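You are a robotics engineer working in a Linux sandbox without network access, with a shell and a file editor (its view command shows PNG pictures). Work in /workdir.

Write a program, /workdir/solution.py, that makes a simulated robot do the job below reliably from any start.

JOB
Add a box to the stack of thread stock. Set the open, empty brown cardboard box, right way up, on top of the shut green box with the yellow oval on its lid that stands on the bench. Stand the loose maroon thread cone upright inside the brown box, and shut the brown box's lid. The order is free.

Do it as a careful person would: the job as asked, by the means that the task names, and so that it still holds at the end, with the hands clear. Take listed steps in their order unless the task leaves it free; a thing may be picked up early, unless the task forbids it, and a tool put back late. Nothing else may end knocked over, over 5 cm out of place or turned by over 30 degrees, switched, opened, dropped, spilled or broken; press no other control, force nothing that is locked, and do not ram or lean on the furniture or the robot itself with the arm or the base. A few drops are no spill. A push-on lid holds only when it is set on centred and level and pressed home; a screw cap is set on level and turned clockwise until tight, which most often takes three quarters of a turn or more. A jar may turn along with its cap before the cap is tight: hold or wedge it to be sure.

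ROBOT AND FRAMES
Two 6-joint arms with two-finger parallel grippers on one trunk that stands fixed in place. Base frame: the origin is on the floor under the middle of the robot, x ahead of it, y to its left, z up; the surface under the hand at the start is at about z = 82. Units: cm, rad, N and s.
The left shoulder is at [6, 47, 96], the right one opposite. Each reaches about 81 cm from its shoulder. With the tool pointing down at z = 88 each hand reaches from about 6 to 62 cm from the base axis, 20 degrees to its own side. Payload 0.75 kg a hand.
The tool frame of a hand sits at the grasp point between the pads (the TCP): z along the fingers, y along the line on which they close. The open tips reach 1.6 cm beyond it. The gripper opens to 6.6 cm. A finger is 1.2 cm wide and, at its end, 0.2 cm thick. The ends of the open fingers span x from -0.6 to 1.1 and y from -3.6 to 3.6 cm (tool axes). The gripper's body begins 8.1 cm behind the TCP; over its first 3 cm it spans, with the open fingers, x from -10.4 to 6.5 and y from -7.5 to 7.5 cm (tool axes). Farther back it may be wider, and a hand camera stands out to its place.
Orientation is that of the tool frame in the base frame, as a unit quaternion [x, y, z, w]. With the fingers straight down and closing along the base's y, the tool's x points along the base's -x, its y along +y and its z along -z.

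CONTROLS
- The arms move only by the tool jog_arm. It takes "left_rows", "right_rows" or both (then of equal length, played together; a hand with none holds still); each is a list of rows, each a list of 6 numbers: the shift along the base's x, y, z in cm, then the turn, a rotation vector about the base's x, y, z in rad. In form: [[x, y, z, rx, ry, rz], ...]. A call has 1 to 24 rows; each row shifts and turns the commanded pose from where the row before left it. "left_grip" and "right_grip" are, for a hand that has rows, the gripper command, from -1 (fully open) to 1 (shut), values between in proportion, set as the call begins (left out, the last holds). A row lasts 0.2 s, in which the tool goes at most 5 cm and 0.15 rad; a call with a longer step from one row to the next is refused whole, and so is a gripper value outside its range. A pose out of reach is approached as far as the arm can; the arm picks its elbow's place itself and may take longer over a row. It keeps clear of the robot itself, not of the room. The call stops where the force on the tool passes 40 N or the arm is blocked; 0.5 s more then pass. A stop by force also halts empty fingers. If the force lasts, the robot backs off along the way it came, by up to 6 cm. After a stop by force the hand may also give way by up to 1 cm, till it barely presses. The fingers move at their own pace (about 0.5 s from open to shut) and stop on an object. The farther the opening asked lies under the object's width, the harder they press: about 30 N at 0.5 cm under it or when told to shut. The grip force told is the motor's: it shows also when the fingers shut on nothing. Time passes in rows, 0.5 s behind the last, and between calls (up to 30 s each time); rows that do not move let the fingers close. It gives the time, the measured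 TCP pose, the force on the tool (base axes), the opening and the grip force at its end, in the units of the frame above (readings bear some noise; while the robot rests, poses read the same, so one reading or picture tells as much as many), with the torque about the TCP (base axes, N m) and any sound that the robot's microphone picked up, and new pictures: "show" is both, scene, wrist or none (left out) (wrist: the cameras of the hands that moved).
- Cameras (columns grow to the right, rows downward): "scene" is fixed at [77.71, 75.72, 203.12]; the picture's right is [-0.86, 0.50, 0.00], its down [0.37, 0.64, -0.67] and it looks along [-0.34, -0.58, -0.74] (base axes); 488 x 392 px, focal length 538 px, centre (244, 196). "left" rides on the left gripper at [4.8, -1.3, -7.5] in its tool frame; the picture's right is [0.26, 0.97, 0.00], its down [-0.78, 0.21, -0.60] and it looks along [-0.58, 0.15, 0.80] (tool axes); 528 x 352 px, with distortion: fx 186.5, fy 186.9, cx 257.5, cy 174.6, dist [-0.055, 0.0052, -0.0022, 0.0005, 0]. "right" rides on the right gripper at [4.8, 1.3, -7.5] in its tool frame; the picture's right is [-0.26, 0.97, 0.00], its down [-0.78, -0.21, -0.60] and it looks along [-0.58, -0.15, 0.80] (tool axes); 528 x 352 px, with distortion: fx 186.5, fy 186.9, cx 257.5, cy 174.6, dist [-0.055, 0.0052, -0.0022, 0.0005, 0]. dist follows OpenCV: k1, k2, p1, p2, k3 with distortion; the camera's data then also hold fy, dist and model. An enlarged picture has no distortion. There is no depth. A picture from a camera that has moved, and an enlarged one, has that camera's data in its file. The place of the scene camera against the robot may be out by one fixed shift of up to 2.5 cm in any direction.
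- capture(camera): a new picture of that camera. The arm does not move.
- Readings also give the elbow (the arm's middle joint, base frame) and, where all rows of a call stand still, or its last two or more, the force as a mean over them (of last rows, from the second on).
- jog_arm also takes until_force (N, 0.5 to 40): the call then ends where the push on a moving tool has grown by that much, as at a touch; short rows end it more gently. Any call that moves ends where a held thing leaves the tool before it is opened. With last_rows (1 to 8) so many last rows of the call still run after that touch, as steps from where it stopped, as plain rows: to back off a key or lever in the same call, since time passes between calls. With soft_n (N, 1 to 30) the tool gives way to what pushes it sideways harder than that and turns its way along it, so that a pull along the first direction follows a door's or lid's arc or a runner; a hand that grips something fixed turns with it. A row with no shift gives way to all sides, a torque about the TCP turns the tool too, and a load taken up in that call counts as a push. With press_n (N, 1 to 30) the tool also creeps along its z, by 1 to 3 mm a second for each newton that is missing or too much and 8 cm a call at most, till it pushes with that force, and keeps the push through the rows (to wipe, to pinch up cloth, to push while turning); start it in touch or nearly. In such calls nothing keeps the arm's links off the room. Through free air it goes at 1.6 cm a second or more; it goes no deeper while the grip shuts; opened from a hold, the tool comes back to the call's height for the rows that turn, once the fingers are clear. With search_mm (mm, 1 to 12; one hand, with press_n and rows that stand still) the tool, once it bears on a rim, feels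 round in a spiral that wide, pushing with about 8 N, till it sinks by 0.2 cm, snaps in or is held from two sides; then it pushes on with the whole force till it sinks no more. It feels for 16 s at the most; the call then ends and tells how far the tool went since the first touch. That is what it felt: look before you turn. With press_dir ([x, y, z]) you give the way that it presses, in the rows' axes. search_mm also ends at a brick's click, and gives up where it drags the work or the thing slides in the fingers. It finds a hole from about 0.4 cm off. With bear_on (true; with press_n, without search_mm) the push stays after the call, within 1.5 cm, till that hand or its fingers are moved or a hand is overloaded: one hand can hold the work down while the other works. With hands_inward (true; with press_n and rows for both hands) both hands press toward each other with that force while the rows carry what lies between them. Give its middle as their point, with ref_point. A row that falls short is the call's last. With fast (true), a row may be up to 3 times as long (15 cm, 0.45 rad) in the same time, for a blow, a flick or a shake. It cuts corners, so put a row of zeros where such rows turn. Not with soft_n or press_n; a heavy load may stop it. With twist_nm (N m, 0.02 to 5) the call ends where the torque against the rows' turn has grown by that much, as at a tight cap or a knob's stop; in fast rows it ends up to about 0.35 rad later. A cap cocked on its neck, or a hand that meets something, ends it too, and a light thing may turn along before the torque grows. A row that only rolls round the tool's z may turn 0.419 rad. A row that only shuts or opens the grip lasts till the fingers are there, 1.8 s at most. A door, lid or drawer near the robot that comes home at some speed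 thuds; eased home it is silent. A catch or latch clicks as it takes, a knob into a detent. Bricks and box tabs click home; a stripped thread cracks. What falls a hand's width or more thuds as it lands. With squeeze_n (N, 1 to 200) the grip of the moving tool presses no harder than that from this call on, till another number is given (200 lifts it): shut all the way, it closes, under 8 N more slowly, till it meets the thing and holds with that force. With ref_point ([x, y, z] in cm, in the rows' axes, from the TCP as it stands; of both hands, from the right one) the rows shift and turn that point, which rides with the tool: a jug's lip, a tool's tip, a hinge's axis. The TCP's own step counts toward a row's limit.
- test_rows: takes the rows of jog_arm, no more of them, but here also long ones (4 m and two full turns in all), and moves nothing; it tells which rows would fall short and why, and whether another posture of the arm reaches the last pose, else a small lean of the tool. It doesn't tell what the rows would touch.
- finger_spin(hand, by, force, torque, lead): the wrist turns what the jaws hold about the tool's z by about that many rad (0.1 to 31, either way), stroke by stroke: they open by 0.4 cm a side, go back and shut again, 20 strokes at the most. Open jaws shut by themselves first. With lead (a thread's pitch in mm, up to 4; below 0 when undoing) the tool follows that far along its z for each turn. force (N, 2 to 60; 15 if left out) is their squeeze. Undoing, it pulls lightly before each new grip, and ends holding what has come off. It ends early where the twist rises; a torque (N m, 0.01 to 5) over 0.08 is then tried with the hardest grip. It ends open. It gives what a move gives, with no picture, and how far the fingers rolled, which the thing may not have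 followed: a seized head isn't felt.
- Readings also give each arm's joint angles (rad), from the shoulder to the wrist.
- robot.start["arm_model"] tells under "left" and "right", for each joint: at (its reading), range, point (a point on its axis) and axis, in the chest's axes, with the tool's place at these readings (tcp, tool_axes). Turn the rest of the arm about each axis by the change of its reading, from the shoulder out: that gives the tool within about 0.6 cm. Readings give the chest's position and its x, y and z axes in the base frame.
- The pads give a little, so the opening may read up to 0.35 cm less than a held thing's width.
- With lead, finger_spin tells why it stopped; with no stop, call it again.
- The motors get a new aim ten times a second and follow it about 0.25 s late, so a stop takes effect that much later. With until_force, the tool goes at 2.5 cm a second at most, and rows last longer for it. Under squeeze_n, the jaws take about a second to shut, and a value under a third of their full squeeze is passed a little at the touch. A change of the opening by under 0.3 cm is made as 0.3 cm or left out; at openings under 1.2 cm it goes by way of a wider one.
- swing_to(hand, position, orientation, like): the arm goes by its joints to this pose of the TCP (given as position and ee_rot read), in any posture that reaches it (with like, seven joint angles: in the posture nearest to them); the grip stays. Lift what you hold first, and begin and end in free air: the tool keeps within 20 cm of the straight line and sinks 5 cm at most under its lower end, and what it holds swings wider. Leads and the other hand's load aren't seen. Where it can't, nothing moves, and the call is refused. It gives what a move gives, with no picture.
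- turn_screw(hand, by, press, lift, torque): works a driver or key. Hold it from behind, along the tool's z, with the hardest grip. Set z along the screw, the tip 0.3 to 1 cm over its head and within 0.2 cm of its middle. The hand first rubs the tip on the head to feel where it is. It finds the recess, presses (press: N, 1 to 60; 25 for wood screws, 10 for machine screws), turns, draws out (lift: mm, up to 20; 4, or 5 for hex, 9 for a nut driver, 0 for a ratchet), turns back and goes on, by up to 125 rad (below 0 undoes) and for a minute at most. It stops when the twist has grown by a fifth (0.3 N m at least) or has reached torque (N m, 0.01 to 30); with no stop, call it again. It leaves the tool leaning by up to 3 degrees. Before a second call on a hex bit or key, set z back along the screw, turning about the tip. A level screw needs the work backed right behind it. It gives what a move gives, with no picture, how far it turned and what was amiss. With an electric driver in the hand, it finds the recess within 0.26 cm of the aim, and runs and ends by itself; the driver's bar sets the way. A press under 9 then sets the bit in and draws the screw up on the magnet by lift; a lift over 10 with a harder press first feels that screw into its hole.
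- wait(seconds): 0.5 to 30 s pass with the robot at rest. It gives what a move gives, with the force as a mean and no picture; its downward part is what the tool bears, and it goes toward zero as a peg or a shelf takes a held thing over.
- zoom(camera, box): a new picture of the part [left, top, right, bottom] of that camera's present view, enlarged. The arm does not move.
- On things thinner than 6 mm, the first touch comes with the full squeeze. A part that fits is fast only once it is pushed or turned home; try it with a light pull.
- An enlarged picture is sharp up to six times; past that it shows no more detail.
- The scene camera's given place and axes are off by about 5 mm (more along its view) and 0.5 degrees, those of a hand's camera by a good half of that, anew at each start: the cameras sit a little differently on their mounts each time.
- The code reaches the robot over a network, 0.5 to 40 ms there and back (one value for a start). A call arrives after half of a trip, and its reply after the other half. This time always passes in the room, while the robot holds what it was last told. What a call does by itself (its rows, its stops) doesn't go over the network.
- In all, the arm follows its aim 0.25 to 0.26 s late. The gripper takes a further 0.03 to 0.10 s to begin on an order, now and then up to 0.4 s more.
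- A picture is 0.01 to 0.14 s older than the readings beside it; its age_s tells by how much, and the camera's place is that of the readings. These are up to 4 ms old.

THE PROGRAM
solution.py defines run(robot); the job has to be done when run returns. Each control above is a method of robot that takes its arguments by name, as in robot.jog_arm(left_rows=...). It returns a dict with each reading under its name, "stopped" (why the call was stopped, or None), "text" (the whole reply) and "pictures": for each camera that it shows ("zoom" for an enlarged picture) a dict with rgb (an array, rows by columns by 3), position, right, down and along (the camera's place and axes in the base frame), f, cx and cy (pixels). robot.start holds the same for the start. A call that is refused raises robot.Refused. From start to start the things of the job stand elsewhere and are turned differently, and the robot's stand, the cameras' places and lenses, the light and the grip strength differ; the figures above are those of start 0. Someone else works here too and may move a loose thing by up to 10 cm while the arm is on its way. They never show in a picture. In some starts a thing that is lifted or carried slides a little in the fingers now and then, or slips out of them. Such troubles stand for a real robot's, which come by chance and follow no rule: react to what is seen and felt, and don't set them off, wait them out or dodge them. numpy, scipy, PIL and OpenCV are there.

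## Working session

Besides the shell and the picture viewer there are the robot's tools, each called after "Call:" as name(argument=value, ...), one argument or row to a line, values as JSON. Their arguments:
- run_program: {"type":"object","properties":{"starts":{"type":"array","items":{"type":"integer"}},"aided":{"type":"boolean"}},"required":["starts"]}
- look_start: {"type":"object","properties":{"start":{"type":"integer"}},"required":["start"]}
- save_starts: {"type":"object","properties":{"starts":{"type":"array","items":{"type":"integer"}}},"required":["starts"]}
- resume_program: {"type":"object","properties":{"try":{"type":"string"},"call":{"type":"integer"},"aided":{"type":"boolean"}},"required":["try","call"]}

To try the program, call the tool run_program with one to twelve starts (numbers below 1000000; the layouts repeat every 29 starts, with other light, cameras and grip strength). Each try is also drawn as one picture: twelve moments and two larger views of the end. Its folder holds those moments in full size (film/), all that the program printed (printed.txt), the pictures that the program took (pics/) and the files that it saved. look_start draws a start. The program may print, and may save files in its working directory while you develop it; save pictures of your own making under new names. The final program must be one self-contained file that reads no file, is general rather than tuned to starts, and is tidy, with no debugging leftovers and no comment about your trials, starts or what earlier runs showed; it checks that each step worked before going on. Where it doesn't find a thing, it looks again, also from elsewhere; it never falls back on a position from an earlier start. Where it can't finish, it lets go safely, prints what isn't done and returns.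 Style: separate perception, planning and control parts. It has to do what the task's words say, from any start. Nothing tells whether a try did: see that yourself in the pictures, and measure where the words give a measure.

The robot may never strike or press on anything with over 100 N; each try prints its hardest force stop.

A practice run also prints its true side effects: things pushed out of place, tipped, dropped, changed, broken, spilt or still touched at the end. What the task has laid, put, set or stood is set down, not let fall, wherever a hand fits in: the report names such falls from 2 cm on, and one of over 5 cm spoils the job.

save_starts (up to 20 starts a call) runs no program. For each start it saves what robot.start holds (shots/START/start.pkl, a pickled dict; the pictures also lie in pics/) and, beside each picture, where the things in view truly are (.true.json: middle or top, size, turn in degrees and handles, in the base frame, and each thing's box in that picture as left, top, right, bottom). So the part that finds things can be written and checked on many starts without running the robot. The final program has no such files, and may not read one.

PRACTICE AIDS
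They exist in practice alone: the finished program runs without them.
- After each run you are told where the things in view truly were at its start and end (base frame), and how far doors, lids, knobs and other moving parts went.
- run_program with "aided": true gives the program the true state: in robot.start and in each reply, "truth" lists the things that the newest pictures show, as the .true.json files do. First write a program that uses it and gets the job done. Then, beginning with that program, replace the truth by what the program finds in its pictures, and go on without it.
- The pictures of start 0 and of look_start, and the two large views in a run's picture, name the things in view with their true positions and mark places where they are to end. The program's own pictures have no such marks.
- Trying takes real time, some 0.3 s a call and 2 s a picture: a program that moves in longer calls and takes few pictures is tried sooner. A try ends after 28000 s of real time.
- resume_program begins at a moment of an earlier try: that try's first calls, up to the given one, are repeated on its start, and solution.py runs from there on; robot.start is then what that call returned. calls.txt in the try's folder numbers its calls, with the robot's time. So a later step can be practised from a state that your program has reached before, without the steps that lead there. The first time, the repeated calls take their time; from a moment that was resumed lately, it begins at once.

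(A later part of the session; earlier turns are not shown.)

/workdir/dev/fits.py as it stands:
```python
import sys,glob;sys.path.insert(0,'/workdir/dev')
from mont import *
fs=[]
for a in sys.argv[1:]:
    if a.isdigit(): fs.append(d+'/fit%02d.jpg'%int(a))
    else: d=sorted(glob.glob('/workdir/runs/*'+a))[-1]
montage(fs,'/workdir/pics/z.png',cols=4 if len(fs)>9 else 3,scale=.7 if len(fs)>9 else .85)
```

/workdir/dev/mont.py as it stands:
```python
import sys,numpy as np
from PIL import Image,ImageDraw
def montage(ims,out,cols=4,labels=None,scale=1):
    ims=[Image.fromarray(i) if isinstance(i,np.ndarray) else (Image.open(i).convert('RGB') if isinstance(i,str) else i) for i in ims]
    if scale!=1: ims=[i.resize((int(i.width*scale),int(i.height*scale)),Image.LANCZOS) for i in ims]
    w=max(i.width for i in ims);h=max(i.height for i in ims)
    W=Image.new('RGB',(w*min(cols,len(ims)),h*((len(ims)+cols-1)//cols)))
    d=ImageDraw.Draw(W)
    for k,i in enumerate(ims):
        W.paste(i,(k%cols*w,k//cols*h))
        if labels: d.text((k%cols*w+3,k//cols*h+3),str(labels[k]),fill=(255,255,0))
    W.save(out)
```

Call:
run_program(
  starts=[10,7,2,12,19,23,5,6],
  aided=true,
)

```text
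start 10: the program ran to its end; ended at 183 s after 158 calls; force stops 0; side effects: none; picture: runs/014_start10/film.png
truly, at the start (base frame, cm): old empty box middle [51.8, -26.5, 86.8], turned 130.0 degrees; top of the Tajuleem box of red thread top [40.0, 0.0, 93.8], turned -90.0 degrees; thread cone middle [37.0, 17.2, 86.4], turned -158.0 degrees; heap box top [51.8, -26.5, 82.3], turned 130.0 degrees; lid middle [57.0, -32.7, 98.0], turned to 110.0 degrees (shut 0.0, open 130.0); lid middle [40.0, -0.6, 93.6], turned to -0.0 degrees (shut 0.0, open 130.0); index card middle [50.5, 48.5, 82.1], turned -90.0 degrees; rubber stamp middle [51.0, 33.0, 85.9], turned -90.0 degrees; Tajuleem box of red thread middle [40.0, 0.0, 87.7], turned -90.0 degrees; nail brush middle [52.0, 64.0, 83.7], turned -90.0 degrees
truly, at the end (base frame, cm): old empty box middle [37.6, -0.3, 98.6], turned -90.0 degrees; top of the Tajuleem box of red thread top [40.0, 0.0, 93.8], turned -90.0 degrees; thread cone middle [33.3, -2.0, 98.5], turned 178.0 degrees; heap box top [37.6, -0.3, 94.1], turned -90.0 degrees; lid middle [37.6, -0.8, 103.6], turned to -0.0 degrees (shut 0.0, open 130.0); index card middle [50.5, 48.5, 82.1], turned -90.0 degrees; fresh shade label middle [59.5, 48.5, 82.2], turned -90.0 degrees; label backing card middle [59.5, 48.5, 82.1], turned -180.0 degrees; shop scale tare button middle [64.6, 56.0, 88.4], slid to -0.0 (shut 0.0, open 0.2); stationery drawer middle [39.6, -48.0, 70.2], slid to 0.0 (shut 0.0, open 32.0); thread cone middle [74.0, -46.6, 113.8], turned -90.0 degrees; thread cone middle [74.0, -51.4, 113.8], turned -53.0 degrees
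truly, parts that move: lid turns from 0 (shut) to 130 (open) degrees: 110 at the start, 110 to 110 on the way, 110 at the end; lid turns from 0 (shut) to 130 (open) degrees: -0 at the start, -0 to -0 on the way, -0 at the end; shop scale tare button slides from 0 (shut) to 2 (open) mm: -0 at the start, -0 to -0 on the way, -0 at the end; supplies drawer slides from 0 (shut) to 320 (open) mm: 0 at the start, 0 to 0 on the way, 0 at the end; lid turns from 0 (shut) to 130 (open) degrees: 110 at the start, -0 to 110 on the way, -0 at the end; stationery drawer slides from 0 (shut) to 320 (open) mm: 0 at the start, 0 to 0 on the way, 0 at the end; sample drawer slides from 0 (shut) to 320 (open) mm: 0 at the start, 0 to 0 on the way, 0 at the end; lid turns from 0 (shut) to 130 (open) degrees: 110 at the start, 110 to 110 on the way, 110 at the end
Done.

start 7: the program ran to its end; ended at 521 s after 379 calls; force stops 0; side effects: none; picture: runs/014_start7/film.png
truly, at the start (base frame, cm): old empty box middle [60.0, -23.8, 86.8], turned -127.0 degrees; top of the Tajuleem box of red thread top [50.0, 0.0, 93.8], turned -90.0 degrees; thread cone middle [39.9, 10.8, 86.4], turned 44.0 degrees; heap box top [60.0, -23.8, 82.3], turned -127.0 degrees; lid middle [64.9, -17.3, 98.0], turned to 110.0 degrees (shut 0.0, open 130.0); thread cone middle [40.0, 2.7, 87.7], turned -90.0 degrees; lid middle [50.0, -0.6, 93.6], turned to -0.0 degrees (shut 0.0, open 130.0); thread cone middle [40.0, -2.4, 87.7], turned -53.0 degrees; Tajuleem box of red thread middle [50.0, 0.0, 87.7], turned -90.0 degrees
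truly, at the end (base frame, cm): old empty box middle [47.7, -0.6, 98.6], turned -91.0 degrees; thread cone middle [42.8, -1.9, 98.5], turned 115.0 degrees; lid middle [47.8, 8.4, 109.4], turned to 118.3 degrees (shut 0.0, open 130.0); lid middle [50.0, -0.6, 93.6], turned to -0.0 degrees (shut 0.0, open 130.0); Tajuleem box of red thread middle [50.0, 0.0, 87.7], turned -90.0 degrees; rubber stamp middle [61.0, 33.0, 85.9], turned -90.0 degrees; thread cone middle [69.0, 22.0, 87.4], turned 20.0 degrees
truly, parts that move: lid turns from 0 (shut) to 130 (open) degrees: 110 at the start, 110 to 110 on the way, 110 at the end; lid turns from 0 (shut) to 130 (open) degrees: -0 at the start, -0 to -0 on the way, -0 at the end; lid turns from 0 (shut) to 130 (open) degrees: 110 at the start, 110 to 118.3 on the way, 118.3 at the end; sample drawer slides from 0 (shut) to 320 (open) mm: 0 at the start, 0 to 0 on the way, 0 at the end; lid turns from 0 (shut) to 130 (open) degrees: 110 at the start, 110 to 110 on the way, 110 at the end; lid turns from 0 (shut) to 130 (open) degrees: 110 at the start, 110 to 110 on the way, 110 at the end; lid turns from 0 (shut) to 130 (open) degrees: 110 at the start, 110 to 110 on the way, 110 at the end; lid turns from 0 (shut) to 130 (open) degrees: 110 at the start, 110 to 110 on the way, 110 at the end
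Setback: the cone does not stand in the box
Setback: the cone is not to be seen
Setback: the cone is not to be seen
Setback: the cone is not to be seen
Setback: the cone is not to be seen
Setback: the cone is not to be seen
Setback: the cone is not to be seen
Setback: the cone is not to be seen
Setback: the cone is not to be seen
Setback: the cone is not to be seen
Setback: the cone is not to be seen
Setback: the cone is not to be seen
Setback: the cone is not to be seen
Setback: the cone is not to be seen
Setback: the cone is not to be seen
Setback: the cone is not to be seen
Setback: the cone is not to be seen
Setback: the cone is not to be seen
Setback: the cone is not to be seen
Setback: the cone is not to be seen
Not done: the cone does not stand in the brown box; the lid is not shut.

start 2: the program ran to its end; ended at 224 s after 198 calls; force stops 0; side effects: none; picture: runs/014_start2/film.png
truly, at the start (base frame, cm): old empty box middle [61.5, -27.1, 86.8], turned 127.0 degrees; top of the Tajuleem box of red thread top [50.0, 5.0, 93.8], turned -90.0 degrees; thread cone middle [41.3, 20.1, 86.4], turned 101.0 degrees; lid middle [66.4, -33.7, 98.0], turned to 110.0 degrees (shut 0.0, open 130.0); thread cone middle [40.0, 7.6, 87.7], turned -90.0 degrees; lid middle [50.0, 4.4, 93.6], turned to -0.0 degrees (shut 0.0, open 130.0); Tajuleem box of red thread middle [50.0, 5.0, 87.7], turned -90.0 degrees
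truly, at the end (base frame, cm): old empty box middle [47.3, 4.9, 98.6], turned -88.0 degrees; top of the Tajuleem box of red thread top [50.0, 5.0, 93.8], turned -90.0 degrees; thread cone middle [45.3, 2.7, 98.5], turned 80.0 degrees; heap box top [47.3, 4.9, 94.1], turned -88.0 degrees; lid middle [47.4, 4.4, 103.6], turned to -0.0 degrees (shut 0.0, open 130.0)
truly, parts that move: lid turns from 0 (shut) to 130 (open) degrees: 110 at the start, 110 to 110 on the way, 110 at the end; lid turns from 0 (shut) to 130 (open) degrees: -0 at the start, -0 to -0 on the way, -0 at the end; lid turns from 0 (shut) to 130 (open) degrees: 110 at the start, -0 to 110 on the way, -0 at the end; sample drawer slides from 0 (shut) to 320 (open) mm: 0 at the start, 0 to 0 on the way, 0 at the end; supplies drawer slides from 0 (shut) to 320 (open) mm: 0 at the start, 0 to 0 on the way, 0 at the end; lid turns from 0 (shut) to 130 (open) degrees: 110.4 at the start, 110.4 to 110.4 on the way, 110.4 at the end; lid turns from 0 (shut) to 130 (open) degrees: 110.4 at the start, 110.4 to 110.4 on the way, 110.4 at the end; lid turns from 0 (shut) to 130 (open) degrees: 110.4 at the start, 110.4 to 110.4 on the way, 110.4 at the end
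Done.

start 12: the program ran to its end; ended at 241 s after 216 calls; force stops 0; side effects: none; picture: runs/014_start12/film.png
truly, at the start (base frame, cm): old empty box middle [42.9, -17.7, 86.8], turned -143.0 degrees; top of the Tajuleem box of red thread top [40.0, 5.0, 93.8], turned -90.0 degrees; thread cone middle [48.2, 26.3, 86.4], turned 142.0 degrees; heap box top [42.9, -17.7, 82.3], turned -143.0 degrees; lid middle [49.4, -12.8, 98.0], turned to 110.0 degrees (shut 0.0, open 130.0); rubber stamp middle [51.0, 38.0, 85.9], turned -90.0 degrees; index card middle [50.5, 53.5, 82.1], turned -90.0 degrees; lid middle [40.0, 4.4, 93.6], turned to -0.0 degrees (shut 0.0, open 130.0); fresh shade label middle [59.5, 53.5, 82.2], turned -90.0 degrees; label backing card middle [59.5, 53.5, 82.1], turned -180.0 degrees; shop scale tare button middle [64.6, 61.0, 88.4], slid to -0.0 (shut 0.0, open 0.2); thread cone middle [59.0, 27.0, 87.4], turned 20.0 degrees; nail brush middle [52.0, 69.0, 83.7], turned -90.0 degrees; ink pad middle [66.0, 41.0, 82.8], turned -90.0 degrees; Tajuleem box of red thread middle [40.0, 5.0, 87.7], turned -90.0 degrees; thread cone middle [67.0, 28.0, 87.4], turned 70.0 degrees
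truly, at the end (base frame, cm): old empty box middle [37.5, 4.9, 98.6], turned -89.0 degrees; top of the Tajuleem box of red thread top [40.0, 5.0, 93.8], turned -90.0 degrees; thread cone middle [35.3, 3.6, 98.5], turned 109.0 degrees; heap box top [37.5, 4.9, 94.1], turned -89.0 degrees; lid middle [37.5, 4.4, 103.6], turned to -0.0 degrees (shut 0.0, open 130.0); rubber stamp middle [51.0, 38.0, 85.9], turned -90.0 degrees; index card middle [50.5, 53.5, 82.1], turned -90.0 degrees; nail brush middle [52.0, 69.0, 83.7], turned -90.0 degrees; fresh shade label middle [59.5, 53.5, 82.2], turned -90.0 degrees; label backing card middle [59.5, 53.5, 82.1], turned -180.0 degrees; thread cone middle [59.0, 27.0, 87.4], turned 20.0 degrees; shop scale tare button middle [64.6, 61.0, 88.4], slid to -0.0 (shut 0.0, open 0.2)
truly, parts that move: lid turns from 0 (shut) to 130 (open) degrees: 110 at the start, 110 to 110 on the way, 110 at the end; lid turns from 0 (shut) to 130 (open) degrees: -0 at the start, -0 to -0 on the way, -0 at the end; shop scale tare button slides from 0 (shut) to 2 (open) mm: -0 at the start, -0 to -0 on the way, -0 at the end; lid turns from 0 (shut) to 130 (open) degrees: 110 at the start, -0 to 110 on the way, -0 at the end; sample drawer slides from 0 (shut) to 320 (open) mm: 0 at the start, 0 to 0 on the way, 0 at the end; supplies drawer slides from 0 (shut) to 320 (open) mm: 0 at the start, 0 to 0 on the way, 0 at the end; lid turns from 0 (shut) to 130 (open) degrees: 110 at the start, 110 to 110 on the way, 110 at the end; lid turns from 0 (shut) to 130 (open) degrees: 110 at the start, 110 to 110 on the way, 110 at the end
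Setback: the left arm stopped: stopped in row 5 (left hand): the held thing left the tool; the commanded pose is now the measured one
Setback: the left arm stopped: stopped in row 4 (left hand): the held thing left the tool; the commanded pose is now the measured one
Done.

start 19: the program ran to its end; ended at 182 s after 158 calls; force stops 0; side effects: none; picture: runs/014_start19/film.png
truly, at the start (base frame, cm): old empty box middle [52.9, -27.0, 86.8], turned 169.0 degrees; top of the Tajuleem box of red thread top [40.0, 0.0, 93.8], turned -90.0 degrees; thread cone middle [27.2, 15.7, 86.4], turned -161.0 degrees; heap box top [52.9, -27.0, 82.3], turned 169.0 degrees; lid middle [60.9, -28.6, 98.0], turned to 110.0 degrees (shut 0.0, open 130.0); index card middle [50.5, 48.5, 82.1], turned -90.0 degrees; rubber stamp middle [51.0, 33.0, 85.9], turned -90.0 degrees; nail brush middle [52.0, 64.0, 83.7], turned -90.0 degrees; shop scale tare button middle [64.7, 56.0, 88.4], slid to -0.0 (shut 0.0, open 0.2); fresh shade label middle [59.5, 48.5, 82.2], turned -90.0 degrees; label backing card middle [59.5, 48.5, 82.1], turned 180.0 degrees; lid middle [40.0, -0.6, 93.6], turned to -0.0 degrees (shut 0.0, open 130.0); spent cardboard core middle [51.0, 75.0, 87.4], turned 180.0 degrees; ink pad middle [66.0, 36.0, 82.8], turned -90.0 degrees; thread cone middle [59.0, 22.0, 87.4], turned 20.0 degrees; thread cone middle [73.9, -51.4, 113.8], turned -53.0 degrees
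truly, at the end (base frame, cm): old empty box middle [37.6, 0.4, 98.6], turned -90.0 degrees; top of the Tajuleem box of red thread top [40.0, 0.0, 93.8], turned -90.0 degrees; thread cone middle [34.2, -0.7, 98.5], turned -172.0 degrees; heap box top [37.6, 0.4, 94.1], turned -90.0 degrees; lid middle [37.6, -0.1, 103.6], turned to -0.0 degrees (shut 0.0, open 130.0); index card middle [50.5, 48.5, 82.1], turned -90.0 degrees; fresh shade label middle [59.5, 48.5, 82.2], turned -90.0 degrees; label backing card middle [59.5, 48.5, 82.1], turned 180.0 degrees; thread cone middle [73.9, -46.6, 113.8], turned -90.0 degrees; stationery drawer middle [39.6, -48.0, 70.2], slid to 0.0 (shut 0.0, open 32.0); thread cone middle [73.9, -51.4, 113.8], turned -53.0 degrees
truly, parts that move: lid turns from 0 (shut) to 130 (open) degrees: 110 at the start, 110 to 110 on the way, 110 at the end; shop scale tare button slides from 0 (shut) to 2 (open) mm: -0 at the start, -0 to -0 on the way, -0 at the end; lid turns from 0 (shut) to 130 (open) degrees: -0 at the start, -0 to -0 on the way, -0 at the end; lid turns from 0 (shut) to 130 (open) degrees: 110 at the start, -0 to 110 on the way, -0 at the end; stationery drawer slides from 0 (shut) to 320 (open) mm: 0 at the start, 0 to 0 on the way, 0 at the end; sample drawer slides from 0 (shut) to 320 (open) mm: 0 at the start, 0 to 0 on the way, 0 at the end; lid turns from 0 (shut) to 130 (open) degrees: 110 at the start, 110 to 110 on the way, 110 at the end; lid turns from 0 (shut) to 130 (open) degrees: 110 at the start, 110 to 110 on the way, 110 at the end
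Done.

start 23: the program ran to its end; ended at 512 s after 437 calls; force stops 1, the hardest at 40 N; side effects: none; picture: runs/014_start23/film.png
truly, at the start (base frame, cm): old empty box middle [55.9, -29.6, 86.8], turned 127.0 degrees; top of the Tajuleem box of red thread top [50.0, 0.0, 93.8], turned -90.0 degrees; thread cone middle [56.4, 20.2, 86.4], turned 10.0 degrees; heap box top [55.9, -29.6, 82.3], turned 127.0 degrees; lid middle [60.8, -36.2, 98.0], turned to 110.0 degrees (shut 0.0, open 130.0); index card middle [60.5, 48.5, 82.1], turned -90.0 degrees; lid middle [50.0, -0.6, 93.6], turned to -0.0 degrees (shut 0.0, open 130.0); nail brush middle [62.0, 64.0, 83.7], turned -90.0 degrees; thread cone middle [40.0, 2.6, 87.7], turned -90.0 degrees; fresh shade label middle [69.5, 48.5, 82.2], turned -90.0 degrees; label backing card middle [69.5, 48.5, 82.1], turned 180.0 degrees; shop scale tare button middle [74.7, 56.0, 88.4], slid to -0.0 (shut 0.0, open 0.2); Tajuleem box of red thread middle [50.0, 0.0, 87.7], turned -90.0 degrees; supplies drawer middle [49.7, 50.0, 70.2], slid to 0.0 (shut 0.0, open 32.0)
truly, at the end (base frame, cm): old empty box middle [48.1, -0.1, 98.6], turned -89.0 degrees; top of the Tajuleem box of red thread top [50.1, -0.1, 93.8], turned -90.0 degrees; thread cone middle [42.0, 0.3, 98.5], turned 74.0 degrees; lid middle [47.9, 8.9, 109.5], turned to 118.1 degrees (shut 0.0, open 130.0); lid middle [50.1, -0.6, 93.6], turned to -0.0 degrees (shut 0.0, open 130.0); Tajuleem box of red thread middle [50.1, -0.1, 87.7], turned -90.0 degrees; rubber stamp middle [61.0, 33.0, 85.9], turned -90.0 degrees; thread cone middle [69.0, 22.0, 87.4], turned 20.0 degrees
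truly, parts that move: lid turns from 0 (shut) to 130 (open) degrees: 110 at the start, 110 to 110 on the way, 110 at the end; lid turns from 0 (shut) to 130 (open) degrees: -0 at the start, -0 to -0 on the way, -0 at the end; shop scale tare button slides from 0 (shut) to 2 (open) mm: -0 at the start, -0 to -0 on the way, -0 at the end; supplies drawer slides from 0 (shut) to 320 (open) mm: 0 at the start, 0 to 0 on the way, 0 at the end; lid turns from 0 (shut) to 130 (open) degrees: 110 at the start, 110 to 118.1 on the way, 118.1 at the end; sample drawer slides from 0 (shut) to 320 (open) mm: 0 at the start, 0 to 0 on the way, 0 at the end; stationery drawer slides from 0 (shut) to 320 (open) mm: 0 at the start, 0 to 0 on the way, 0 at the end; lid turns from 0 (shut) to 130 (open) degrees: 110.6 at the start, 110.6 to 110.6 on the way, 110.6 at the end
Setback: the left arm stopped: stopped in row 2 (left hand): the force on the tool passed its limit at 40 N (the readings are from after the stop); the commanded pose is now the measured one
Setback: the cone does not stand in the box
Setback: the cone is not to be seen
Setback: the cone is not to be seen
Setback: the cone is not to be seen
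Setback: the cone is not to be seen
Setback: the cone is not to be seen
Setback: the cone is not to be seen
Setback: the cone is not to be seen
Setback: the cone is not to be seen
Setback: the cone is not to be seen
Setback: the cone is not to be seen
Setback: the cone is not to be seen
Setback: the cone is not to be seen
Setback: the cone is not to be seen
Setback: the cone is not to be seen
Setback: the cone is not to be seen
Setback: the cone is not to be seen
Not done: the cone does not stand in the brown box; the lid is not shut.

start 5: the program ran to its end; ended at 225 s after 198 calls; force stops 0; side effects: none; picture: runs/014_start5/film.png
truly, at the start (base frame, cm): old empty box middle [50.8, -16.5, 86.8], turned 134.0 degrees; top of the Tajuleem box of red thread top [45.0, 10.0, 93.8], turned -90.0 degrees; thread cone middle [51.8, 23.0, 86.4], turned -29.0 degrees; heap box top [50.8, -16.5, 82.3], turned 134.0 degrees; lid middle [56.4, -22.4, 98.0], turned to 110.0 degrees (shut 0.0, open 130.0); lid middle [45.0, 9.4, 93.6], turned to -0.0 degrees (shut 0.0, open 130.0); thread cone middle [35.0, 12.7, 87.7], turned -90.0 degrees; Tajuleem box of red thread middle [45.0, 10.0, 87.7], turned -90.0 degrees
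truly, at the end (base frame, cm): old empty box middle [42.3, 9.9, 98.6], turned -90.0 degrees; top of the Tajuleem box of red thread top [45.0, 10.0, 93.8], turned -90.0 degrees; thread cone middle [39.9, 8.8, 98.5], turned -30.0 degrees; heap box top [42.3, 9.9, 94.1], turned -90.0 degrees; lid middle [42.3, 9.4, 103.6], turned to -0.0 degrees (shut 0.0, open 130.0); lid middle [45.0, 9.5, 93.6], turned to -0.0 degrees (shut 0.0, open 130.0)
truly, parts that move: lid turns from 0 (shut) to 130 (open) degrees: 110 at the start, 110 to 110 on the way, 110 at the end; lid turns from 0 (shut) to 130 (open) degrees: -0 at the start, -0 to -0 on the way, -0 at the end; sample drawer slides from 0 (shut) to 320 (open) mm: 0 at the start, 0 to 0 on the way, 0 at the end; lid turns from 0 (shut) to 130 (open) degrees: -0 at the start, -0 to -0 on the way, -0 at the end; stationery drawer slides from 0 (shut) to 320 (open) mm: 0 at the start, 0 to 0 on the way, 0 at the end; lid turns from 0 (shut) to 130 (open) degrees: 110.2 at the start, 110.2 to 110.2 on the way, 110.2 at the end; lid turns from 0 (shut) to 130 (open) degrees: 110.2 at the start, 110.2 to 110.2 on the way, 110.2 at the end; lid turns from 0 (shut) to 130 (open) degrees: 110.2 at the start, 110.2 to 110.2 on the way, 110.2 at the end
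Done.

start 6: the program ran to its end; ended at 248 s after 225 calls; force stops 3, the hardest at 40 N; side effects: none; picture: runs/014_start6/film.png
truly, at the start (base frame, cm): old empty box middle [61.6, -18.1, 86.8], turned 155.0 degrees; top of the Tajuleem box of red thread top [45.0, 5.0, 93.8], turned -90.0 degrees; thread cone middle [55.7, 15.6, 86.4], turned -116.0 degrees; lid middle [69.0, -21.6, 98.0], turned to 110.0 degrees (shut 0.0, open 130.0); lid middle [45.0, 4.4, 93.6], turned to -0.0 degrees (shut 0.0, open 130.0); Tajuleem box of red thread middle [45.0, 5.0, 87.7], turned -90.0 degrees
truly, at the end (base frame, cm): old empty box middle [43.1, 5.5, 98.6], turned -89.0 degrees; top of the Tajuleem box of red thread top [45.0, 5.0, 93.8], turned -90.0 degrees; thread cone middle [40.2, 4.9, 98.5], turned -104.0 degrees; heap box top [43.1, 5.5, 94.1], turned -89.0 degrees; lid middle [43.1, 5.0, 103.6], turned to -0.0 degrees (shut 0.0, open 130.0)
truly, parts that move: lid turns from 0 (shut) to 130 (open) degrees: 110 at the start, 110 to 110 on the way, 110 at the end; lid turns from 0 (shut) to 130 (open) degrees: -0 at the start, -0 to -0 on the way, -0 at the end; lid turns from 0 (shut) to 130 (open) degrees: 110 at the start, -0 to 110 on the way, -0 at the end; stationery drawer slides from 0 (shut) to 320 (open) mm: 0 at the start, 0 to 0 on the way, 0 at the end; sample drawer slides from 0 (shut) to 320 (open) mm: 0 at the start, 0 to 0 on the way, 0 at the end; lid turns from 0 (shut) to 130 (open) degrees: -0 at the start, -0 to -0 on the way, -0 at the end; lid turns from 0 (shut) to 130 (open) degrees: -0 at the start, -0 to -0 on the way, -0 at the end; lid turns from 0 (shut) to 130 (open) degrees: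 110.1 at the start, 110.1 to 110.1 on the way, 110.1 at the end
Setback: the right arm stopped: stopped in row 1 (right hand): the force on the tool passed its limit at 40 N (the readings are from after the stop); the commanded pose is now the measured one
Setback: the right arm stopped: stopped in row 1 (right hand): the force on the tool passed its limit at 40 N (the readings are from after the stop); the commanded pose is now the measured one
Setback: the right arm stopped: stopped in row 1 (right hand): the force on the tool passed its limit at 40 N (the readings are from after the stop); the commanded pose is now the measured one
Done.
```

```bash
cd /workdir; ls runs | tail -8; for s in 7 23; do echo == $s; awk '/put_cone/{f=1} f' runs/014_start$s/trace.txt | head -32 | cut -c1-190; done
```

```text
014_start10
014_start12
014_start19
014_start2
014_start23
014_start5
014_start6
014_start7
== 7
 71 put_cone B/G[ 0.3 -2.3 -0. ] y0 t0 C/B[-29.2   0.8  -9.5] t3 L110 maxtilt 2
 72   fit22 C wrist 0.60/61 s1 t0.9 d[ 0.2 -0.3 -0.5] err[-0.1 -0.7  0.2] y0 t*3 
 72   check_cone grip point [-0.2  0.2  7.3] lean 46
 72   plan spot [ 1.5 -6. ] turn 80 lean 46
 79   fit23 B wrist 0.45/64 s1 t1.3 d[-0.6 -1.1  0.1] err[ 0.8 -0.7  0.1] y0 t*0 
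 79       -> left err [ 0.6 -0.3 -0.1] y0 skew [1.5 1.3 0.5]
 82   fit24 C wrist 0.64/60 s0 t7.9 d[-0.3  0.1 -0.2] err[-0.3 -1.   0.6] y0 t*10 
 82   check_cone grip point [-0.1  0.1  7.5] lean 47
 83   fit25 B wrist 0.36/49 s0 t0.5 d[ 0.2 -0.2  0.1] err[ 0.7 -0.5  0.1] y0 t*0 
 83       -> left err [ 0.6 -0.5  0. ] y0 skew [1.3 1.7 0.5]
 90   fit26 B wrist 0.37/53 s1 t0.7 d[ 0.1 -0.3  0.2] err[ 0.7 -0.8  0.3] y1 t*0 
 90       -> left err [ 0.6 -0.8  0.2] y1 skew [ 1.6  2.3 -0. ]
 97   set_down True at 0.8 stretch 55.8 lean 48
 99   grip left -0.33 -> 4.4 | B/G[ 0.3 -2.3 -0. ] y0 t0 C/B[ 1.5 -5.   0.2] t4 L112 => B/G[ 0.6 -2.3 -0. ] y-1 t0 C/B[ 1.4 -4.9 -0.2] t0 L118
103   creep drift 2.4 [-0.   0.4  2.4]
106   fit27 C wrist 0.17/45 s0 t0.1 d[ 0.5 -0.   0.1] err[ 0.1 -1.   1.1] y0 t*0 
109 SETBACK the cone does not stand in the box
109 recover B/G[ 0.6 -2.3 -0. ] y-1 t0 C/B[ 1.4 -4.9 -0.1] t0 L118 maxtilt 0
110   grip left -0.33 -> 4.4
114   grip right -0.27 -> 4.19
114 take_cone B/G[ 0.6 -2.3 -0. ] y-1 t0 C/B[ 1.4 -4.9 -0.1] t0 L118 maxtilt 0
115   grip left -1.00 -> 6.6
117   fit28 C wrist 0.00/0 s0 t0.0 d[0. 0. 0.] err[  8.7  24.2 -12.2] y0 t*0 
119   fit29 C wrist 0.00/0 s0 t0.0 d[0. 0. 0.] err[  8.7  24.2 -12.2] y0 t*0 
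121   fit30 C wrist 0.00/0 s0 t0.0 d[0. 0. 0.] err[  8.7  44.2 -12.2] y0 t*0 
123   fit31 C wrist 0.00/0 s0 t0.0 d[0. 0. 0.] err[ 23.7  24.2 -12.2] y0 t*0 
125   fit32 C wrist 0.00/0 s0 t0.0 d[0. 0. 0.] err[  0.7  12.2 -12.2] y0 t*0 
125 SETBACK the cone is not to be seen
125 recover B/G[ 0.6 -2.3 -0. ] y-1 t0 C/B[ 1.4 -4.9 -0.1] t0 L118 maxtilt 0
126   grip left -1.00 -> 6.6
128   grip right -0.27 -> 4.19
128 take_cone B/G[ 0.6 -2.3 -0. ] y-1 t0 C/B[ 1.4 -4.9 -0.1] t0 L118 maxtilt 0
== 23
129 put_cone B/G[-0.2 -2.2 -0. ] y1 t0 C/B[-27.4  -1.5  -9.8] t4 L112 maxtilt 7
130   fit27 C wrist 0.53/55 s1 t1.9 d[ 0.  -0.  -0.2] err[1.1 0.6 0.6] y0 t*4 
130   check_cone grip point [ 0.4 -0.6  6.9] lean 42
130   plan spot [-0.5 -6. ] turn 90 lean 42
135   fit28 B wrist 0.37/33 s1 t1.1 d[-1.  -1.1 -0.3] err[-0.5 -1.1 -0.3] y-1 t*0 
135       -> left err [-0.3 -0.6  0. ] y0 skew [3.2 0.1 2.7]
137   fit29 C wrist 0.62/48 s1 t10.4 d[-0.5 -0.  -0.4] err[-0.2 -0.8  0.3] y0 t*10 
137   check_cone grip point [ 0.9 -0.3  7.2] lean 43
138   fit30 B wrist 0.37/32 s0 t0.4 d[ 0.1 -0.1  0. ] err[-0.2 -0.7  0. ] y1 t*0 
138       -> left err [-0.3 -0.7 -0. ] y0 skew [3.2 0.5 2.3]
143   creep drift 3.2 [-0.6 -0.4 -3.1]
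144   fit31 B wrist 0.45/46 s1 t0.3 d[ 0.  -0.1 -0.2] err[-0.3 -0.7 -0.2] y0 t*0 
144       -> left err [-0.3 -0.7 -0.2] y0 skew [3.3 0.2 2.2]
146   STOPPED stopped in row 2 (left hand): the force on the tool passed its limit at 40 N (the readings are from after the stop); the commanded pose is now the measured one
146   creep drift 2.4 [0.1 0.5 2.7]
146 SETBACK the left arm stopped: stopped in row 2 (left hand): the force on the tool passed its limit at 40 N (the readings are from after the stop); the commanded pose is now the measured 
146 recover B/G[ 0.  -2.1 -0. ] y1 t0 C/B[-1.4 -5.6  8.3] t6 L115 maxtilt 0
147   grip right -0.27 -> 4.23 | B/G[ 0.  -2.1 -0. ] y1 t0 C/B[-1.4 -5.6  8.3] t6 L115 => B/G[ 0. -2. -0.] y1 t0 C/B[-1.4 -5.7  8.3] t6 L115
154   fit32 G scene 0.65/176 s0 t0.1 d[ 0.  -0.1  0. ] err[0.3 0.1 0. ] y0 t*0 
155   fit33 B scene 0.54/178 s5 t1.1 d[ 0.8  0.9 -0. ] err[0.3 0.5 0. ] y-0 t*0 
155   refresh lid 112 off [-0.2 -2.  11.8] yaw 1
155 put_cone B/G[ 0. -2. -0.] y2 t0 C/B[-27.9  -0.9  -8.4] t4 L117 maxtilt 0
156   fit34 C wrist 0.52/53 s0 t2.3 d[ 0.4 -0.1 -0.2] err[1.4 0.5 0.4] y0 t*4 
156   check_cone grip point [ 0.3 -0.6  7.4] lean 43
156   plan spot [-0.5 -6. ] turn 90 lean 43
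161   fit35 B wrist 0.41/34 s1 t0.4 d[-0.8 -1.1 -0. ] err[-0.5 -0.7  0. ] y-1 t*0 
161       -> left err [-0.4 -0.4  0.1] y-0 skew [3.7 0.1 2.8]
163   fit36 C wrist 0.63/50 s0 t10.6 d[-0.3  0.   0.1] err[ 0.1 -0.7  0.2] y0 t*12 
163   check_cone grip point [ 0.4 -0.5  7.3] lean 45
164   fit37 B wrist 0.38/37 s0 t0.8 d[0.2 0.1 0.1] err[-0.3 -0.4  0.2] y0 t*0 
164       -> left err [-0.5 -0.6  0.1] y-0 skew [3.2 0.7 2.3]
171   fit38 B wrist 0.46/58 s0 t0.3 d[ 0.1  0.  -0.1] err[-0.4 -0.5  0. ] y-0 t*0 
```

```bash
cd /workdir && awk '/take_box/{f=1} f' runs/014_start6/trace.txt | head -62 | cut -c1-170; grep -B4 "stopped" runs/014_start6/jogs.txt | cut -c1-110 | head -30
```

```text
 33 take_box B/G[ 23.1  16.6 -11.8] y-115 t0 C/B[ 40.8 -38.    5.3] t4 L110 maxtilt 0
 34   grip right -1.00 -> 6.59 | B/G[ 23.1  16.6 -11.8] y-115 t0 C/B[ 40.8 -38.    5.3] t4 L110 => B/G[ 23.1  16.6 -11.8] y-115 t0 C/B[ 40.8 -38.    5.2] t4 L110
 36   fit14 B wrist 0.62/146 s1 t1.9 d[-0.3  0.1  0.2] err[ 0.1 -0.3  0.2] y-2 t*0 
 36       -> right err [-0.5  0.  -0.1] y-2 skew [0.6 1.7 0.8]
 40   fit15 B wrist 0.48/88 s4 t2.6 d[ 1.1 -0.6  0.3] err[ 0.4 -0.5  0.2] y-3 t*0 
 40       -> right err [-0.1 -0.3  0.1] y-2 skew [1.2 4.2 1.7]
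 41   grip right -0.27 -> 4.19
 48   grip right 1.00 -> 0.19 | B/G[ 23.1  16.6 -11.8] y-115 t0 C/B[ 40.9 -38.    5. ] t4 L110 => B/G[ 23.2  16.6 -11.8] y-116 t0 C/B[ 41.7 -37.3   4.9] t4 L110
 48 put_box B/G[ 23.2  16.6 -11.8] y-116 t0 C/B[ 41.7 -37.3   4.9] t4 L110 maxtilt 0
 59   STOPPED stopped in row 1 (right hand): the force on the tool passed its limit at 40 N (the readings are from after the stop); the commanded pose is now the measured
 59 SETBACK the right arm stopped: stopped in row 1 (right hand): the force on the tool passed its limit at 40 N (the readings are from after the stop); the commanded pos
 59 recover B/G[ 28.9   1.5 -11.8] y-110 t0 C/B[ 25.3 -52.1   4.9] t4 L110 maxtilt 9
 59 put_box B/G[ 28.9   1.5 -11.8] y-110 t0 C/B[ 25.3 -52.1   4.9] t4 L110 maxtilt 0
 66   creep drift 1.6 [-0.5  0.1 -1.6]
 67   STOPPED stopped in row 1 (right hand): the force on the tool passed its limit at 40 N (the readings are from after the stop); the commanded pose is now the measured
 67 SETBACK the right arm stopped: stopped in row 1 (right hand): the force on the tool passed its limit at 40 N (the readings are from after the stop); the commanded pos
 67 recover B/G[ 29.    1.4 -11.7] y-110 t0 C/B[ 25.3 -52.2   4.7] t4 L110 maxtilt 2
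 67 put_box B/G[ 29.    1.4 -11.7] y-110 t0 C/B[ 25.3 -52.2   4.7] t4 L110 maxtilt 0
 76   STOPPED stopped in row 1 (right hand): the force on the tool passed its limit at 40 N (the readings are from after the stop); the commanded pose is now the measured
 76 SETBACK the right arm stopped: stopped in row 1 (right hand): the force on the tool passed its limit at 40 N (the readings are from after the stop); the commanded pos
 76 recover B/G[ 28.9   1.2 -11.7] y-109 t0 C/B[ 24.1 -52.6   4.7] t4 L110 maxtilt 2
 76 put_box B/G[ 28.9   1.2 -11.7] y-109 t0 C/B[ 24.1 -52.6   4.7] t4 L110 maxtilt 0
 84   set_down True at 2.2 stretch 34.5 lean 32
 86   grip right -0.27 -> 4.19 | B/G[ 28.9   1.1 -11.6] y-109 t1 C/B[ 24.  -52.6   4.6] t4 L110 => B/G[ 28.8   1.1 -11.8] y-109 t0 C/B[ 24.  -52.5   4.8] t4 L110
 90   creep drift 3.1 [0.6 0.3 3. ]
 92   fit16 G scene 0.79/220 s0 t0.2 d[ 0. -0.  0.] err[0.4 0.  0. ] y-0 t*0 
 93   fit17 B scene 0.67/211 s1 t0.2 d[ 0.7 -0.4  0. ] err[ 0.3 -0.5  0.1] y-1 t*0 
 93   refresh lid 110 off [29.3  1.3  0. ] yaw 70
 93 take_box B/G[ 28.8   1.1 -11.8] y-109 t0 C/B[ 24.  -52.5   4.8] t4 L110 maxtilt 2
 94   grip right -1.00 -> 6.59
 97   fit18 B wrist 0.66/172 s6 t5.7 d[-2.3  1.2 -1.2] err[-1.6  0.5 -1.2] y-0 t*0 
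 97       -> right err [-0.3 -0.5 -0.4] y-1 skew [-1.9 -0.5  1.1]
100   fit19 B wrist 0.62/121 s0 t0.8 d[-0.1 -0.1 -0. ] err[-0.3 -0.6 -0.4] y-1 t*0 
100       -> right err [-0.2 -0.7 -0.3] y-1 skew [-2.4 -1.1  1. ]
101   grip right -0.27 -> 4.19
109   grip right 1.00 -> 0.19 | B/G[ 28.8   1.1 -11.8] y-109 t0 C/B[ 24.  -52.5   4.8] t4 L110 => B/G[ 29.2   1.1 -11.8] y-109 t0 C/B[ 24.1 -52.9   4.8] t4 L111
109 put_box B/G[ 29.2   1.1 -11.8] y-109 t0 C/B[ 24.1 -52.9   4.8] t4 L111 maxtilt 0
116   fit20 B scene 0.61/120 s1 t2.1 d[-0.1 -0.1 -0.3] err[ 0.  -0.   0.1] y-3 t*2 
116   fit21 G scene 0.72/169 s0 t0.2 d[ 0.  0. -0.] err[ 0.4  0.1 -0. ] y-0 t*0 
126   set_down True at 0.2 stretch 51.9 lean 45
128   fit22 B scene 0.66/130 s1 t1.2 d[0.4 0.4 0.1] err[0.4 0.4 0. ] y-1 t*1 
128   fit23 G scene 0.72/145 s0 t0.1 d[ 0.  0. -0.] err[ 0.4  0.1 -0. ] y-0 t*0 
129   grip right -0.27 -> 4.19 | B/G[-0.2 -1.9  0.3] y2 t1 C/B[-28.7  -1.8  -7.5] t5 L111 => B/G[-0.2 -1.8 -0. ] y2 t0 C/B[-28.7  -1.9  -7.2] t5 L111
137   fit24 G scene 0.73/144 s0 t0.2 d[-0.  0. -0.] err[ 0.4  0.1 -0. ] y-0 t*0 
138   fit25 B scene 0.65/147 s0 t0.1 d[-0.  -0.1  0. ] err[0.3 0.3 0.1] y-1 t*0 
138   refresh lid 110 off [-0.4 -1.9 11.8] yaw 1
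138 put_cone B/G[-0.2 -1.8 -0. ] y2 t0 C/B[-28.7  -1.9  -7.2] t5 L111 maxtilt 2
139   fit26 C wrist 0.60/55 s1 t6.3 d[-0.4  0.3 -0.2] err[ 0.8 -0.1 -0.4] y0 t*5 
139   check_cone grip point [ 1.3 -0.1  7.2] lean 15
139   plan spot [ 0.5 -3. ] turn 30 lean 15
145   fit27 B wrist 0.48/118 s1 t2.2 d[ 0.9 -0.4  0.3] err[ 1.1 -0.3  0.4] y-1 t*0 
145       -> left err [ 0.6 -0.5 -0.2] y-1 skew [-1.6 -0.2  3.8]
150   fit28 C wrist 0.63/55 s0 t16.3 d[-0.   0.1 -0.1] err[ 0.6 -0.3 -0.3] y0 t*15 
150   check_cone grip point [ 1.4 -0.1  7.2] lean 16
151   fit29 B wrist 0.41/65 s1 t0.9 d[ 0.2  0.2 -0.1] err[ 0.8 -0.3 -0.3] y-0 t*0 
151       -> left err [ 0.9 -0.6 -0.3] y-1 skew [-2.4 -0.3  3.3]
159   fit30 B wrist 0.42/80 s2 t0.5 d[-0.4 -0.1 -0.2] err[ 0.5 -0.6 -0.5] y-1 t*0 
159       -> left err [ 0.5 -0.5 -0.5] y-1 skew [-1.9 -0.3  3.7]
168   set_down True at 0.1 stretch 56.2 lean 17
170   grip left -0.33 -> 4.45 | B/G[-0.2 -1.8 -0. ] y2 t0 C/B[ 0.7 -3.  -0.1] t1 L111 => B/G[-0.2 -1.8 -0. ] y2 t0 C/B[ 0.6 -2.9 -0.1] t0 L111
174   creep drift 2.5 [-0.2  0.3  2.5]
177   fit31 C wrist 0.67/62 s0 t0.4 d[-0.  -0.1  0.3] err[ 0.4 -0.5 -0.2] y0 t*0 
55 67s right 1 [ 42.6 -33.5  93.2] [-5.4 -1.9 11.9] 0.19  B/G[ 29.1   1.  -11.8] y-110 t0 C/B[ 24.9 -52.3   4.
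56 68s right 1 [ 42.7 -33.5  93.2] [-7.8 -2.2 15. ] 0.19  B/G[ 29.1   1.1 -11.8] y-110 t0 C/B[ 25.  -52.4   4.
57 68s right 1 [ 42.7 -33.5  93.2] [-11.8  -7.5  16.3] 0.19  B/G[ 29.1   1.1 -11.8] y-110 t0 C/B[ 25.  -52.4  
58 69s right 1 [ 42.8 -33.4  93.1] [-12.   -3.3  25.7] 0.19  B/G[ 29.    1.2 -11.8] y-110 t0 C/B[ 25.1 -52.3  
59 70s right 1 [ 43.1 -33.3  92.8] [-5.8 -3.7 -1.5] 0.19 stopped in row 1 (right hand): the force on the tool 
--
63 74s right 4 [ 42.9 -33.2  94.5] [1.5 1.4 6.5] 0.19  B/G[ 28.8   1.3 -10.2] y-110 t0 C/B[ 25.1 -52.    3.2] 
64 75s right 1 [ 42.6 -33.5  93. ] [3.2 0.9 7. ] 0.19  B/G[ 29.1   1.  -11.7] y-111 t1 C/B[ 25.8 -52.    4.7] 
65 76s right 1 [ 42.8 -33.5  92.8] [-3.5 -2.  13.6] 0.19  B/G[ 29.1   1.1 -11.8] y-110 t0 C/B[ 25.  -52.4   4.
66 76s right 1 [ 42.9 -33.5  92.8] [-5.9 -3.6 26.9] 0.19  B/G[ 29.    1.2 -11.8] y-110 t0 C/B[ 25.1 -52.3   4.
67 78s right 1 [ 43.  -33.4  92.8] [-6.4 -4.7 -2.1] 0.19 stopped in row 1 (right hand): the force on the tool 
--
72 82s right 1 [ 42.6 -33.4  93.1] [1.8 2.4 4.5] 0.19  B/G[ 29.    0.9 -11.5] y-110 t2 C/B[ 24.8 -52.4   4.5] 
73 83s right 1 [ 42.5 -33.5  92.9] [3.4 2.  8.9] 0.19  B/G[ 29.    0.8 -11.6] y-110 t1 C/B[ 24.7 -52.4   4.6] 
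74 84s right 1 [ 42.6 -33.5  92.7] [-2.2  1.  13.4] 0.19  B/G[ 29.    0.9 -11.7] y-110 t0 C/B[ 24.8 -52.4   4.
75 84s right 1 [ 42.8 -33.4  92.7] [-7.3 -2.7 26. ] 0.19  B/G[ 28.9   1.1 -11.8] y-110 t0 C/B[ 25.  -52.2   4.
76 85s right 1 [ 42.9 -33.4  92.7] [-6.1 -3.2 -0.5] 0.19 stopped in row 1 (right hand): the force on the tool 
```

```bash
cd /workdir && sed -n '/^13[5-9] /p;/^14[0-6] /p;/^16[5-9] /p;/^17[0-9] /p;/^18[0-3] /p' runs/014_start23/jogs.txt | cut -c1-130; echo; sed -n '/^4[6-9] /p;/^5[0-5] /p' runs/014_start6/jogs.txt | cut -c1-130; python dev/fits.py 014_start23 28 31 38 014_start7 25 26 27
```

```text
136 147s left 7 [ 42.   -0.6 112.4] [-11.8  22.2 -10.1] 2.83  B/G[-0.2 -2.2 -0. ] y1 t0 C/B[-0.2 -6.  10.5] t10 L112
139 148s left 1 [ 42.5  -0.5 112.6] [-12.1  22.  -10.7] 2.83  B/G[-0.2 -2.2 -0. ] y1 t0 C/B[-0.1 -5.5 10.8] t11 L112
140 149s left 2 [ 42.6  -0.6 111.9] [-5.7 13.5 -4.6] 2.83  B/G[-0.2 -2.2 -0. ] y1 t0 C/B[ 0.  -5.4 10. ] t10 L112
141 150s left 2 [ 42.5  -0.4 111. ] [ 1.7 -3.2  4.8] 2.83  B/G[-0.2 -2.2 -0. ] y1 t0 C/B[-0.3 -5.6  9.2] t9 L112
142 151s left 2 [ 42.5  -0.2 110.4] [  3.4 -11.2  18. ] 2.83  B/G[-0.2 -2.1 -0. ] y1 t0 C/B[-0.6 -5.7  8.7] t8 L113
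143 152s left 2 [ 42.6   0.1 110.2] [-1.3  3.9 18.9] 2.83  B/G[-0.1 -2.1 -0. ] y1 t0 C/B[-1.  -5.7  8.5] t7 L114
145 153s left 2 [ 42.7   0.3 109.9] [-12.5  25.3  22.2] 2.83  B/G[-0.1 -2.1 -0. ] y1 t0 C/B[-1.3 -5.7  8.3] t6 L116
146 154s left 2 [ 42.8   0.2 110.1] [  6.3 -19.3  14.1] 2.83 stopped in row 2 (left hand): the force on the tool passed its limit 
165 182s left 2 [ 42.3  -0.8 113.1] [-1.7  4.4  1.8] 2.83  B/G[ 0. -2. -0.] y2 t0 C/B[-0.3 -5.7 11.2] t13 L117
166 183s left 1 [ 42.2  -0.9 113.1] [ 2.1 -6.3  6.5] 2.83  B/G[ 0. -2. -0.] y2 t0 C/B[-0.2 -5.8 11.2] t13 L117
167 184s left 2 [ 42.1  -0.7 112. ] [-5.3 13.5 -4.9] 2.83  B/G[ 0. -2. -0.] y2 t0 C/B[-0.4 -6.  10.2] t12 L117
168 185s left 2 [ 42.   -0.7 110.4] [ -9.7  24.1 -11.1] 2.83  B/G[ 0. -2. -0.] y2 t0 C/B[-0.5 -6.3  8.7] t9 L117
169 186s left 2 [ 42.   -0.9 109.5] [-9.1 20.3 -7.4] 2.83  B/G[ 0. -2. -0.] y2 t0 C/B[-0.3 -6.3  7.8] t8 L117
170 187s left 2 [ 42.   -0.8 108.4] [-10.5  24.7 -10.2] 2.83  B/G[ 0. -2. -0.] y2 t0 C/B[-0.4 -6.4  6.7] t7 L117
172 188s left 2 [ 42.   -0.9 107.6] [ 1.  -4.   6.3] 2.83  B/G[ 0. -2. -0.] y2 t0 C/B[-0.3 -6.5  5.9] t6 L117
173 189s left 2 [ 42.1  -0.8 106.2] [-0.6  1.1  3.2] 2.83  B/G[ 0. -2. -0.] y2 t0 C/B[-0.5 -6.4  4.6] t5 L117
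174 190s left 2 [ 42.2  -0.7 104.5] [-7.6 13.1 -3. ] 2.83  B/G[ 0. -2. -0.] y2 t0 C/B[-0.6 -6.4  3. ] t3 L117
175 191s left 2 [ 42.2  -0.8 104. ] [ 0.1 -0.9  4.2] 2.83  B/G[ 0. -2. -0.] y2 t0 C/B[-0.5 -6.4  2.5] t3 L117
176 192s left 2 [ 42.2  -0.5 102.3] [-9.2 20.2 -6.1] 2.83  B/G[ 0. -2. -0.] y2 t0 C/B[-0.8 -6.5  0.9] t1 L117
177 192s left 1 [ 42.3  -0.6 102.1] [-11.3  22.9  -3.8] 2.83  B/G[ 0. -2. -0.] y2 t0 C/B[-0.8 -6.5  0.6] t1 L117
178 193s left 1 [ 42.3  -0.7 102. ] [-0.6  2.6  4.9] 2.83  B/G[ 0. -2. -0.] y2 t0 C/B[-0.6 -6.4  0.6] t1 L117
179 194s left 1 [ 42.4  -0.8 102. ] [  5.8 -15.8  15. ] 2.83  B/G[ 0. -2. -0.] y2 t0 C/B[-0.5 -6.3  0.5] t2 L117
180 194s left 1 [ 42.3  -0.8 102. ] [-5.4 13.   0.2] 2.83  B/G[ 0. -2. -0.] y2 t0 C/B[-0.5 -6.3  0.5] t2 L117
181 195s left 1 [ 42.2  -0.8 102. ] [-9.6 20.4 -3.5] 4.39  B/G[ 0. -2. -0.] y1 t0 C/B[-0.5 -6.1 -0.2] t0 L118
182 196s left 2 [ 42.2  -0.8 102.1] [ 0.3 -1.7  2. ] 4.42  B/G[ 0. -2. -0.] y1 t0 C/B[-0.5 -6.1 -0.1] t0 L118
183 197s left 2 [ 42.3  -1.1 102.2] [ 10.1 -21.3   2.7] 4.42  B/G[ 0. -2. -0.] y1 t0 C/B[-0.5 -6.1 -0.1] t0 L118

46 58s right 1 [ 57.6 -27.5  90.8] [3.8 2.  6.1] 4.19  B/G[ 23.1  16.6 -11.8] y-115 t0 C/B[ 40.9 -38.    5. ] t4 L110
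47 58s right 1 [ 57.6 -27.4  90.2] [2.9 1.8 6.3] 4.19  B/G[ 23.1  16.6 -11.8] y-115 t0 C/B[ 40.9 -38.    5. ] t4 L110
48 59s right 1 [ 57.6 -27.4  90.2] [5.2 3.6 7.1] 0.19  B/G[ 23.2  16.6 -11.8] y-116 t0 C/B[ 41.7 -37.3   4.9] t4 L110
49 60s right 3 [ 57.2 -27.6  91.4] [-2.  -1.2 -9.8] 0.19  B/G[ 23.6  16.3 -11. ] y-117 t4 C/B[ 42.2 -37.1   4.1] t4 L110
50 61s right 1 [ 57.6 -27.4  94.2] [ -2.1  -1.7 -10.1] 0.19  B/G[23.3 16.7 -8.2] y-117 t2 C/B[ 42.5 -36.6   1.3] t4 L110
51 64s right 11 [ 42.9 -33.2  96.1] [12.9  8.5  0.3] 0.16  B/G[ 29.6   1.2 -10.3] y-111 t9 C/B[ 26.2 -52.3   3.4] t4 L110
52 64s right 1 [ 42.5 -33.5  95.1] [5.7 4.2 2.3] 0.16  B/G[ 29.6   0.8 -10.8] y-110 t6 C/B[ 24.9 -52.9   3.9] t4 L110
53 65s right 1 [ 42.5 -33.5  94.7] [1.3 0.7 6.8] 0.19  B/G[ 29.5   0.8 -11. ] y-110 t4 C/B[ 24.9 -52.8   4.1] t4 L110
54 66s right 2 [ 42.5 -33.4  93.3] [2.1 1.7 6.1] 0.19  B/G[ 29.1   1.  -11.7] y-110 t0 C/B[ 24.9 -52.3   4.8] t4 L110
55 67s right 1 [ 42.6 -33.5  93.2] [-5.4 -1.9 11.9] 0.19  B/G[ 29.1   1.  -11.8] y-110 t0 C/B[ 24.9 -52.3   4.9] t4 L110
```

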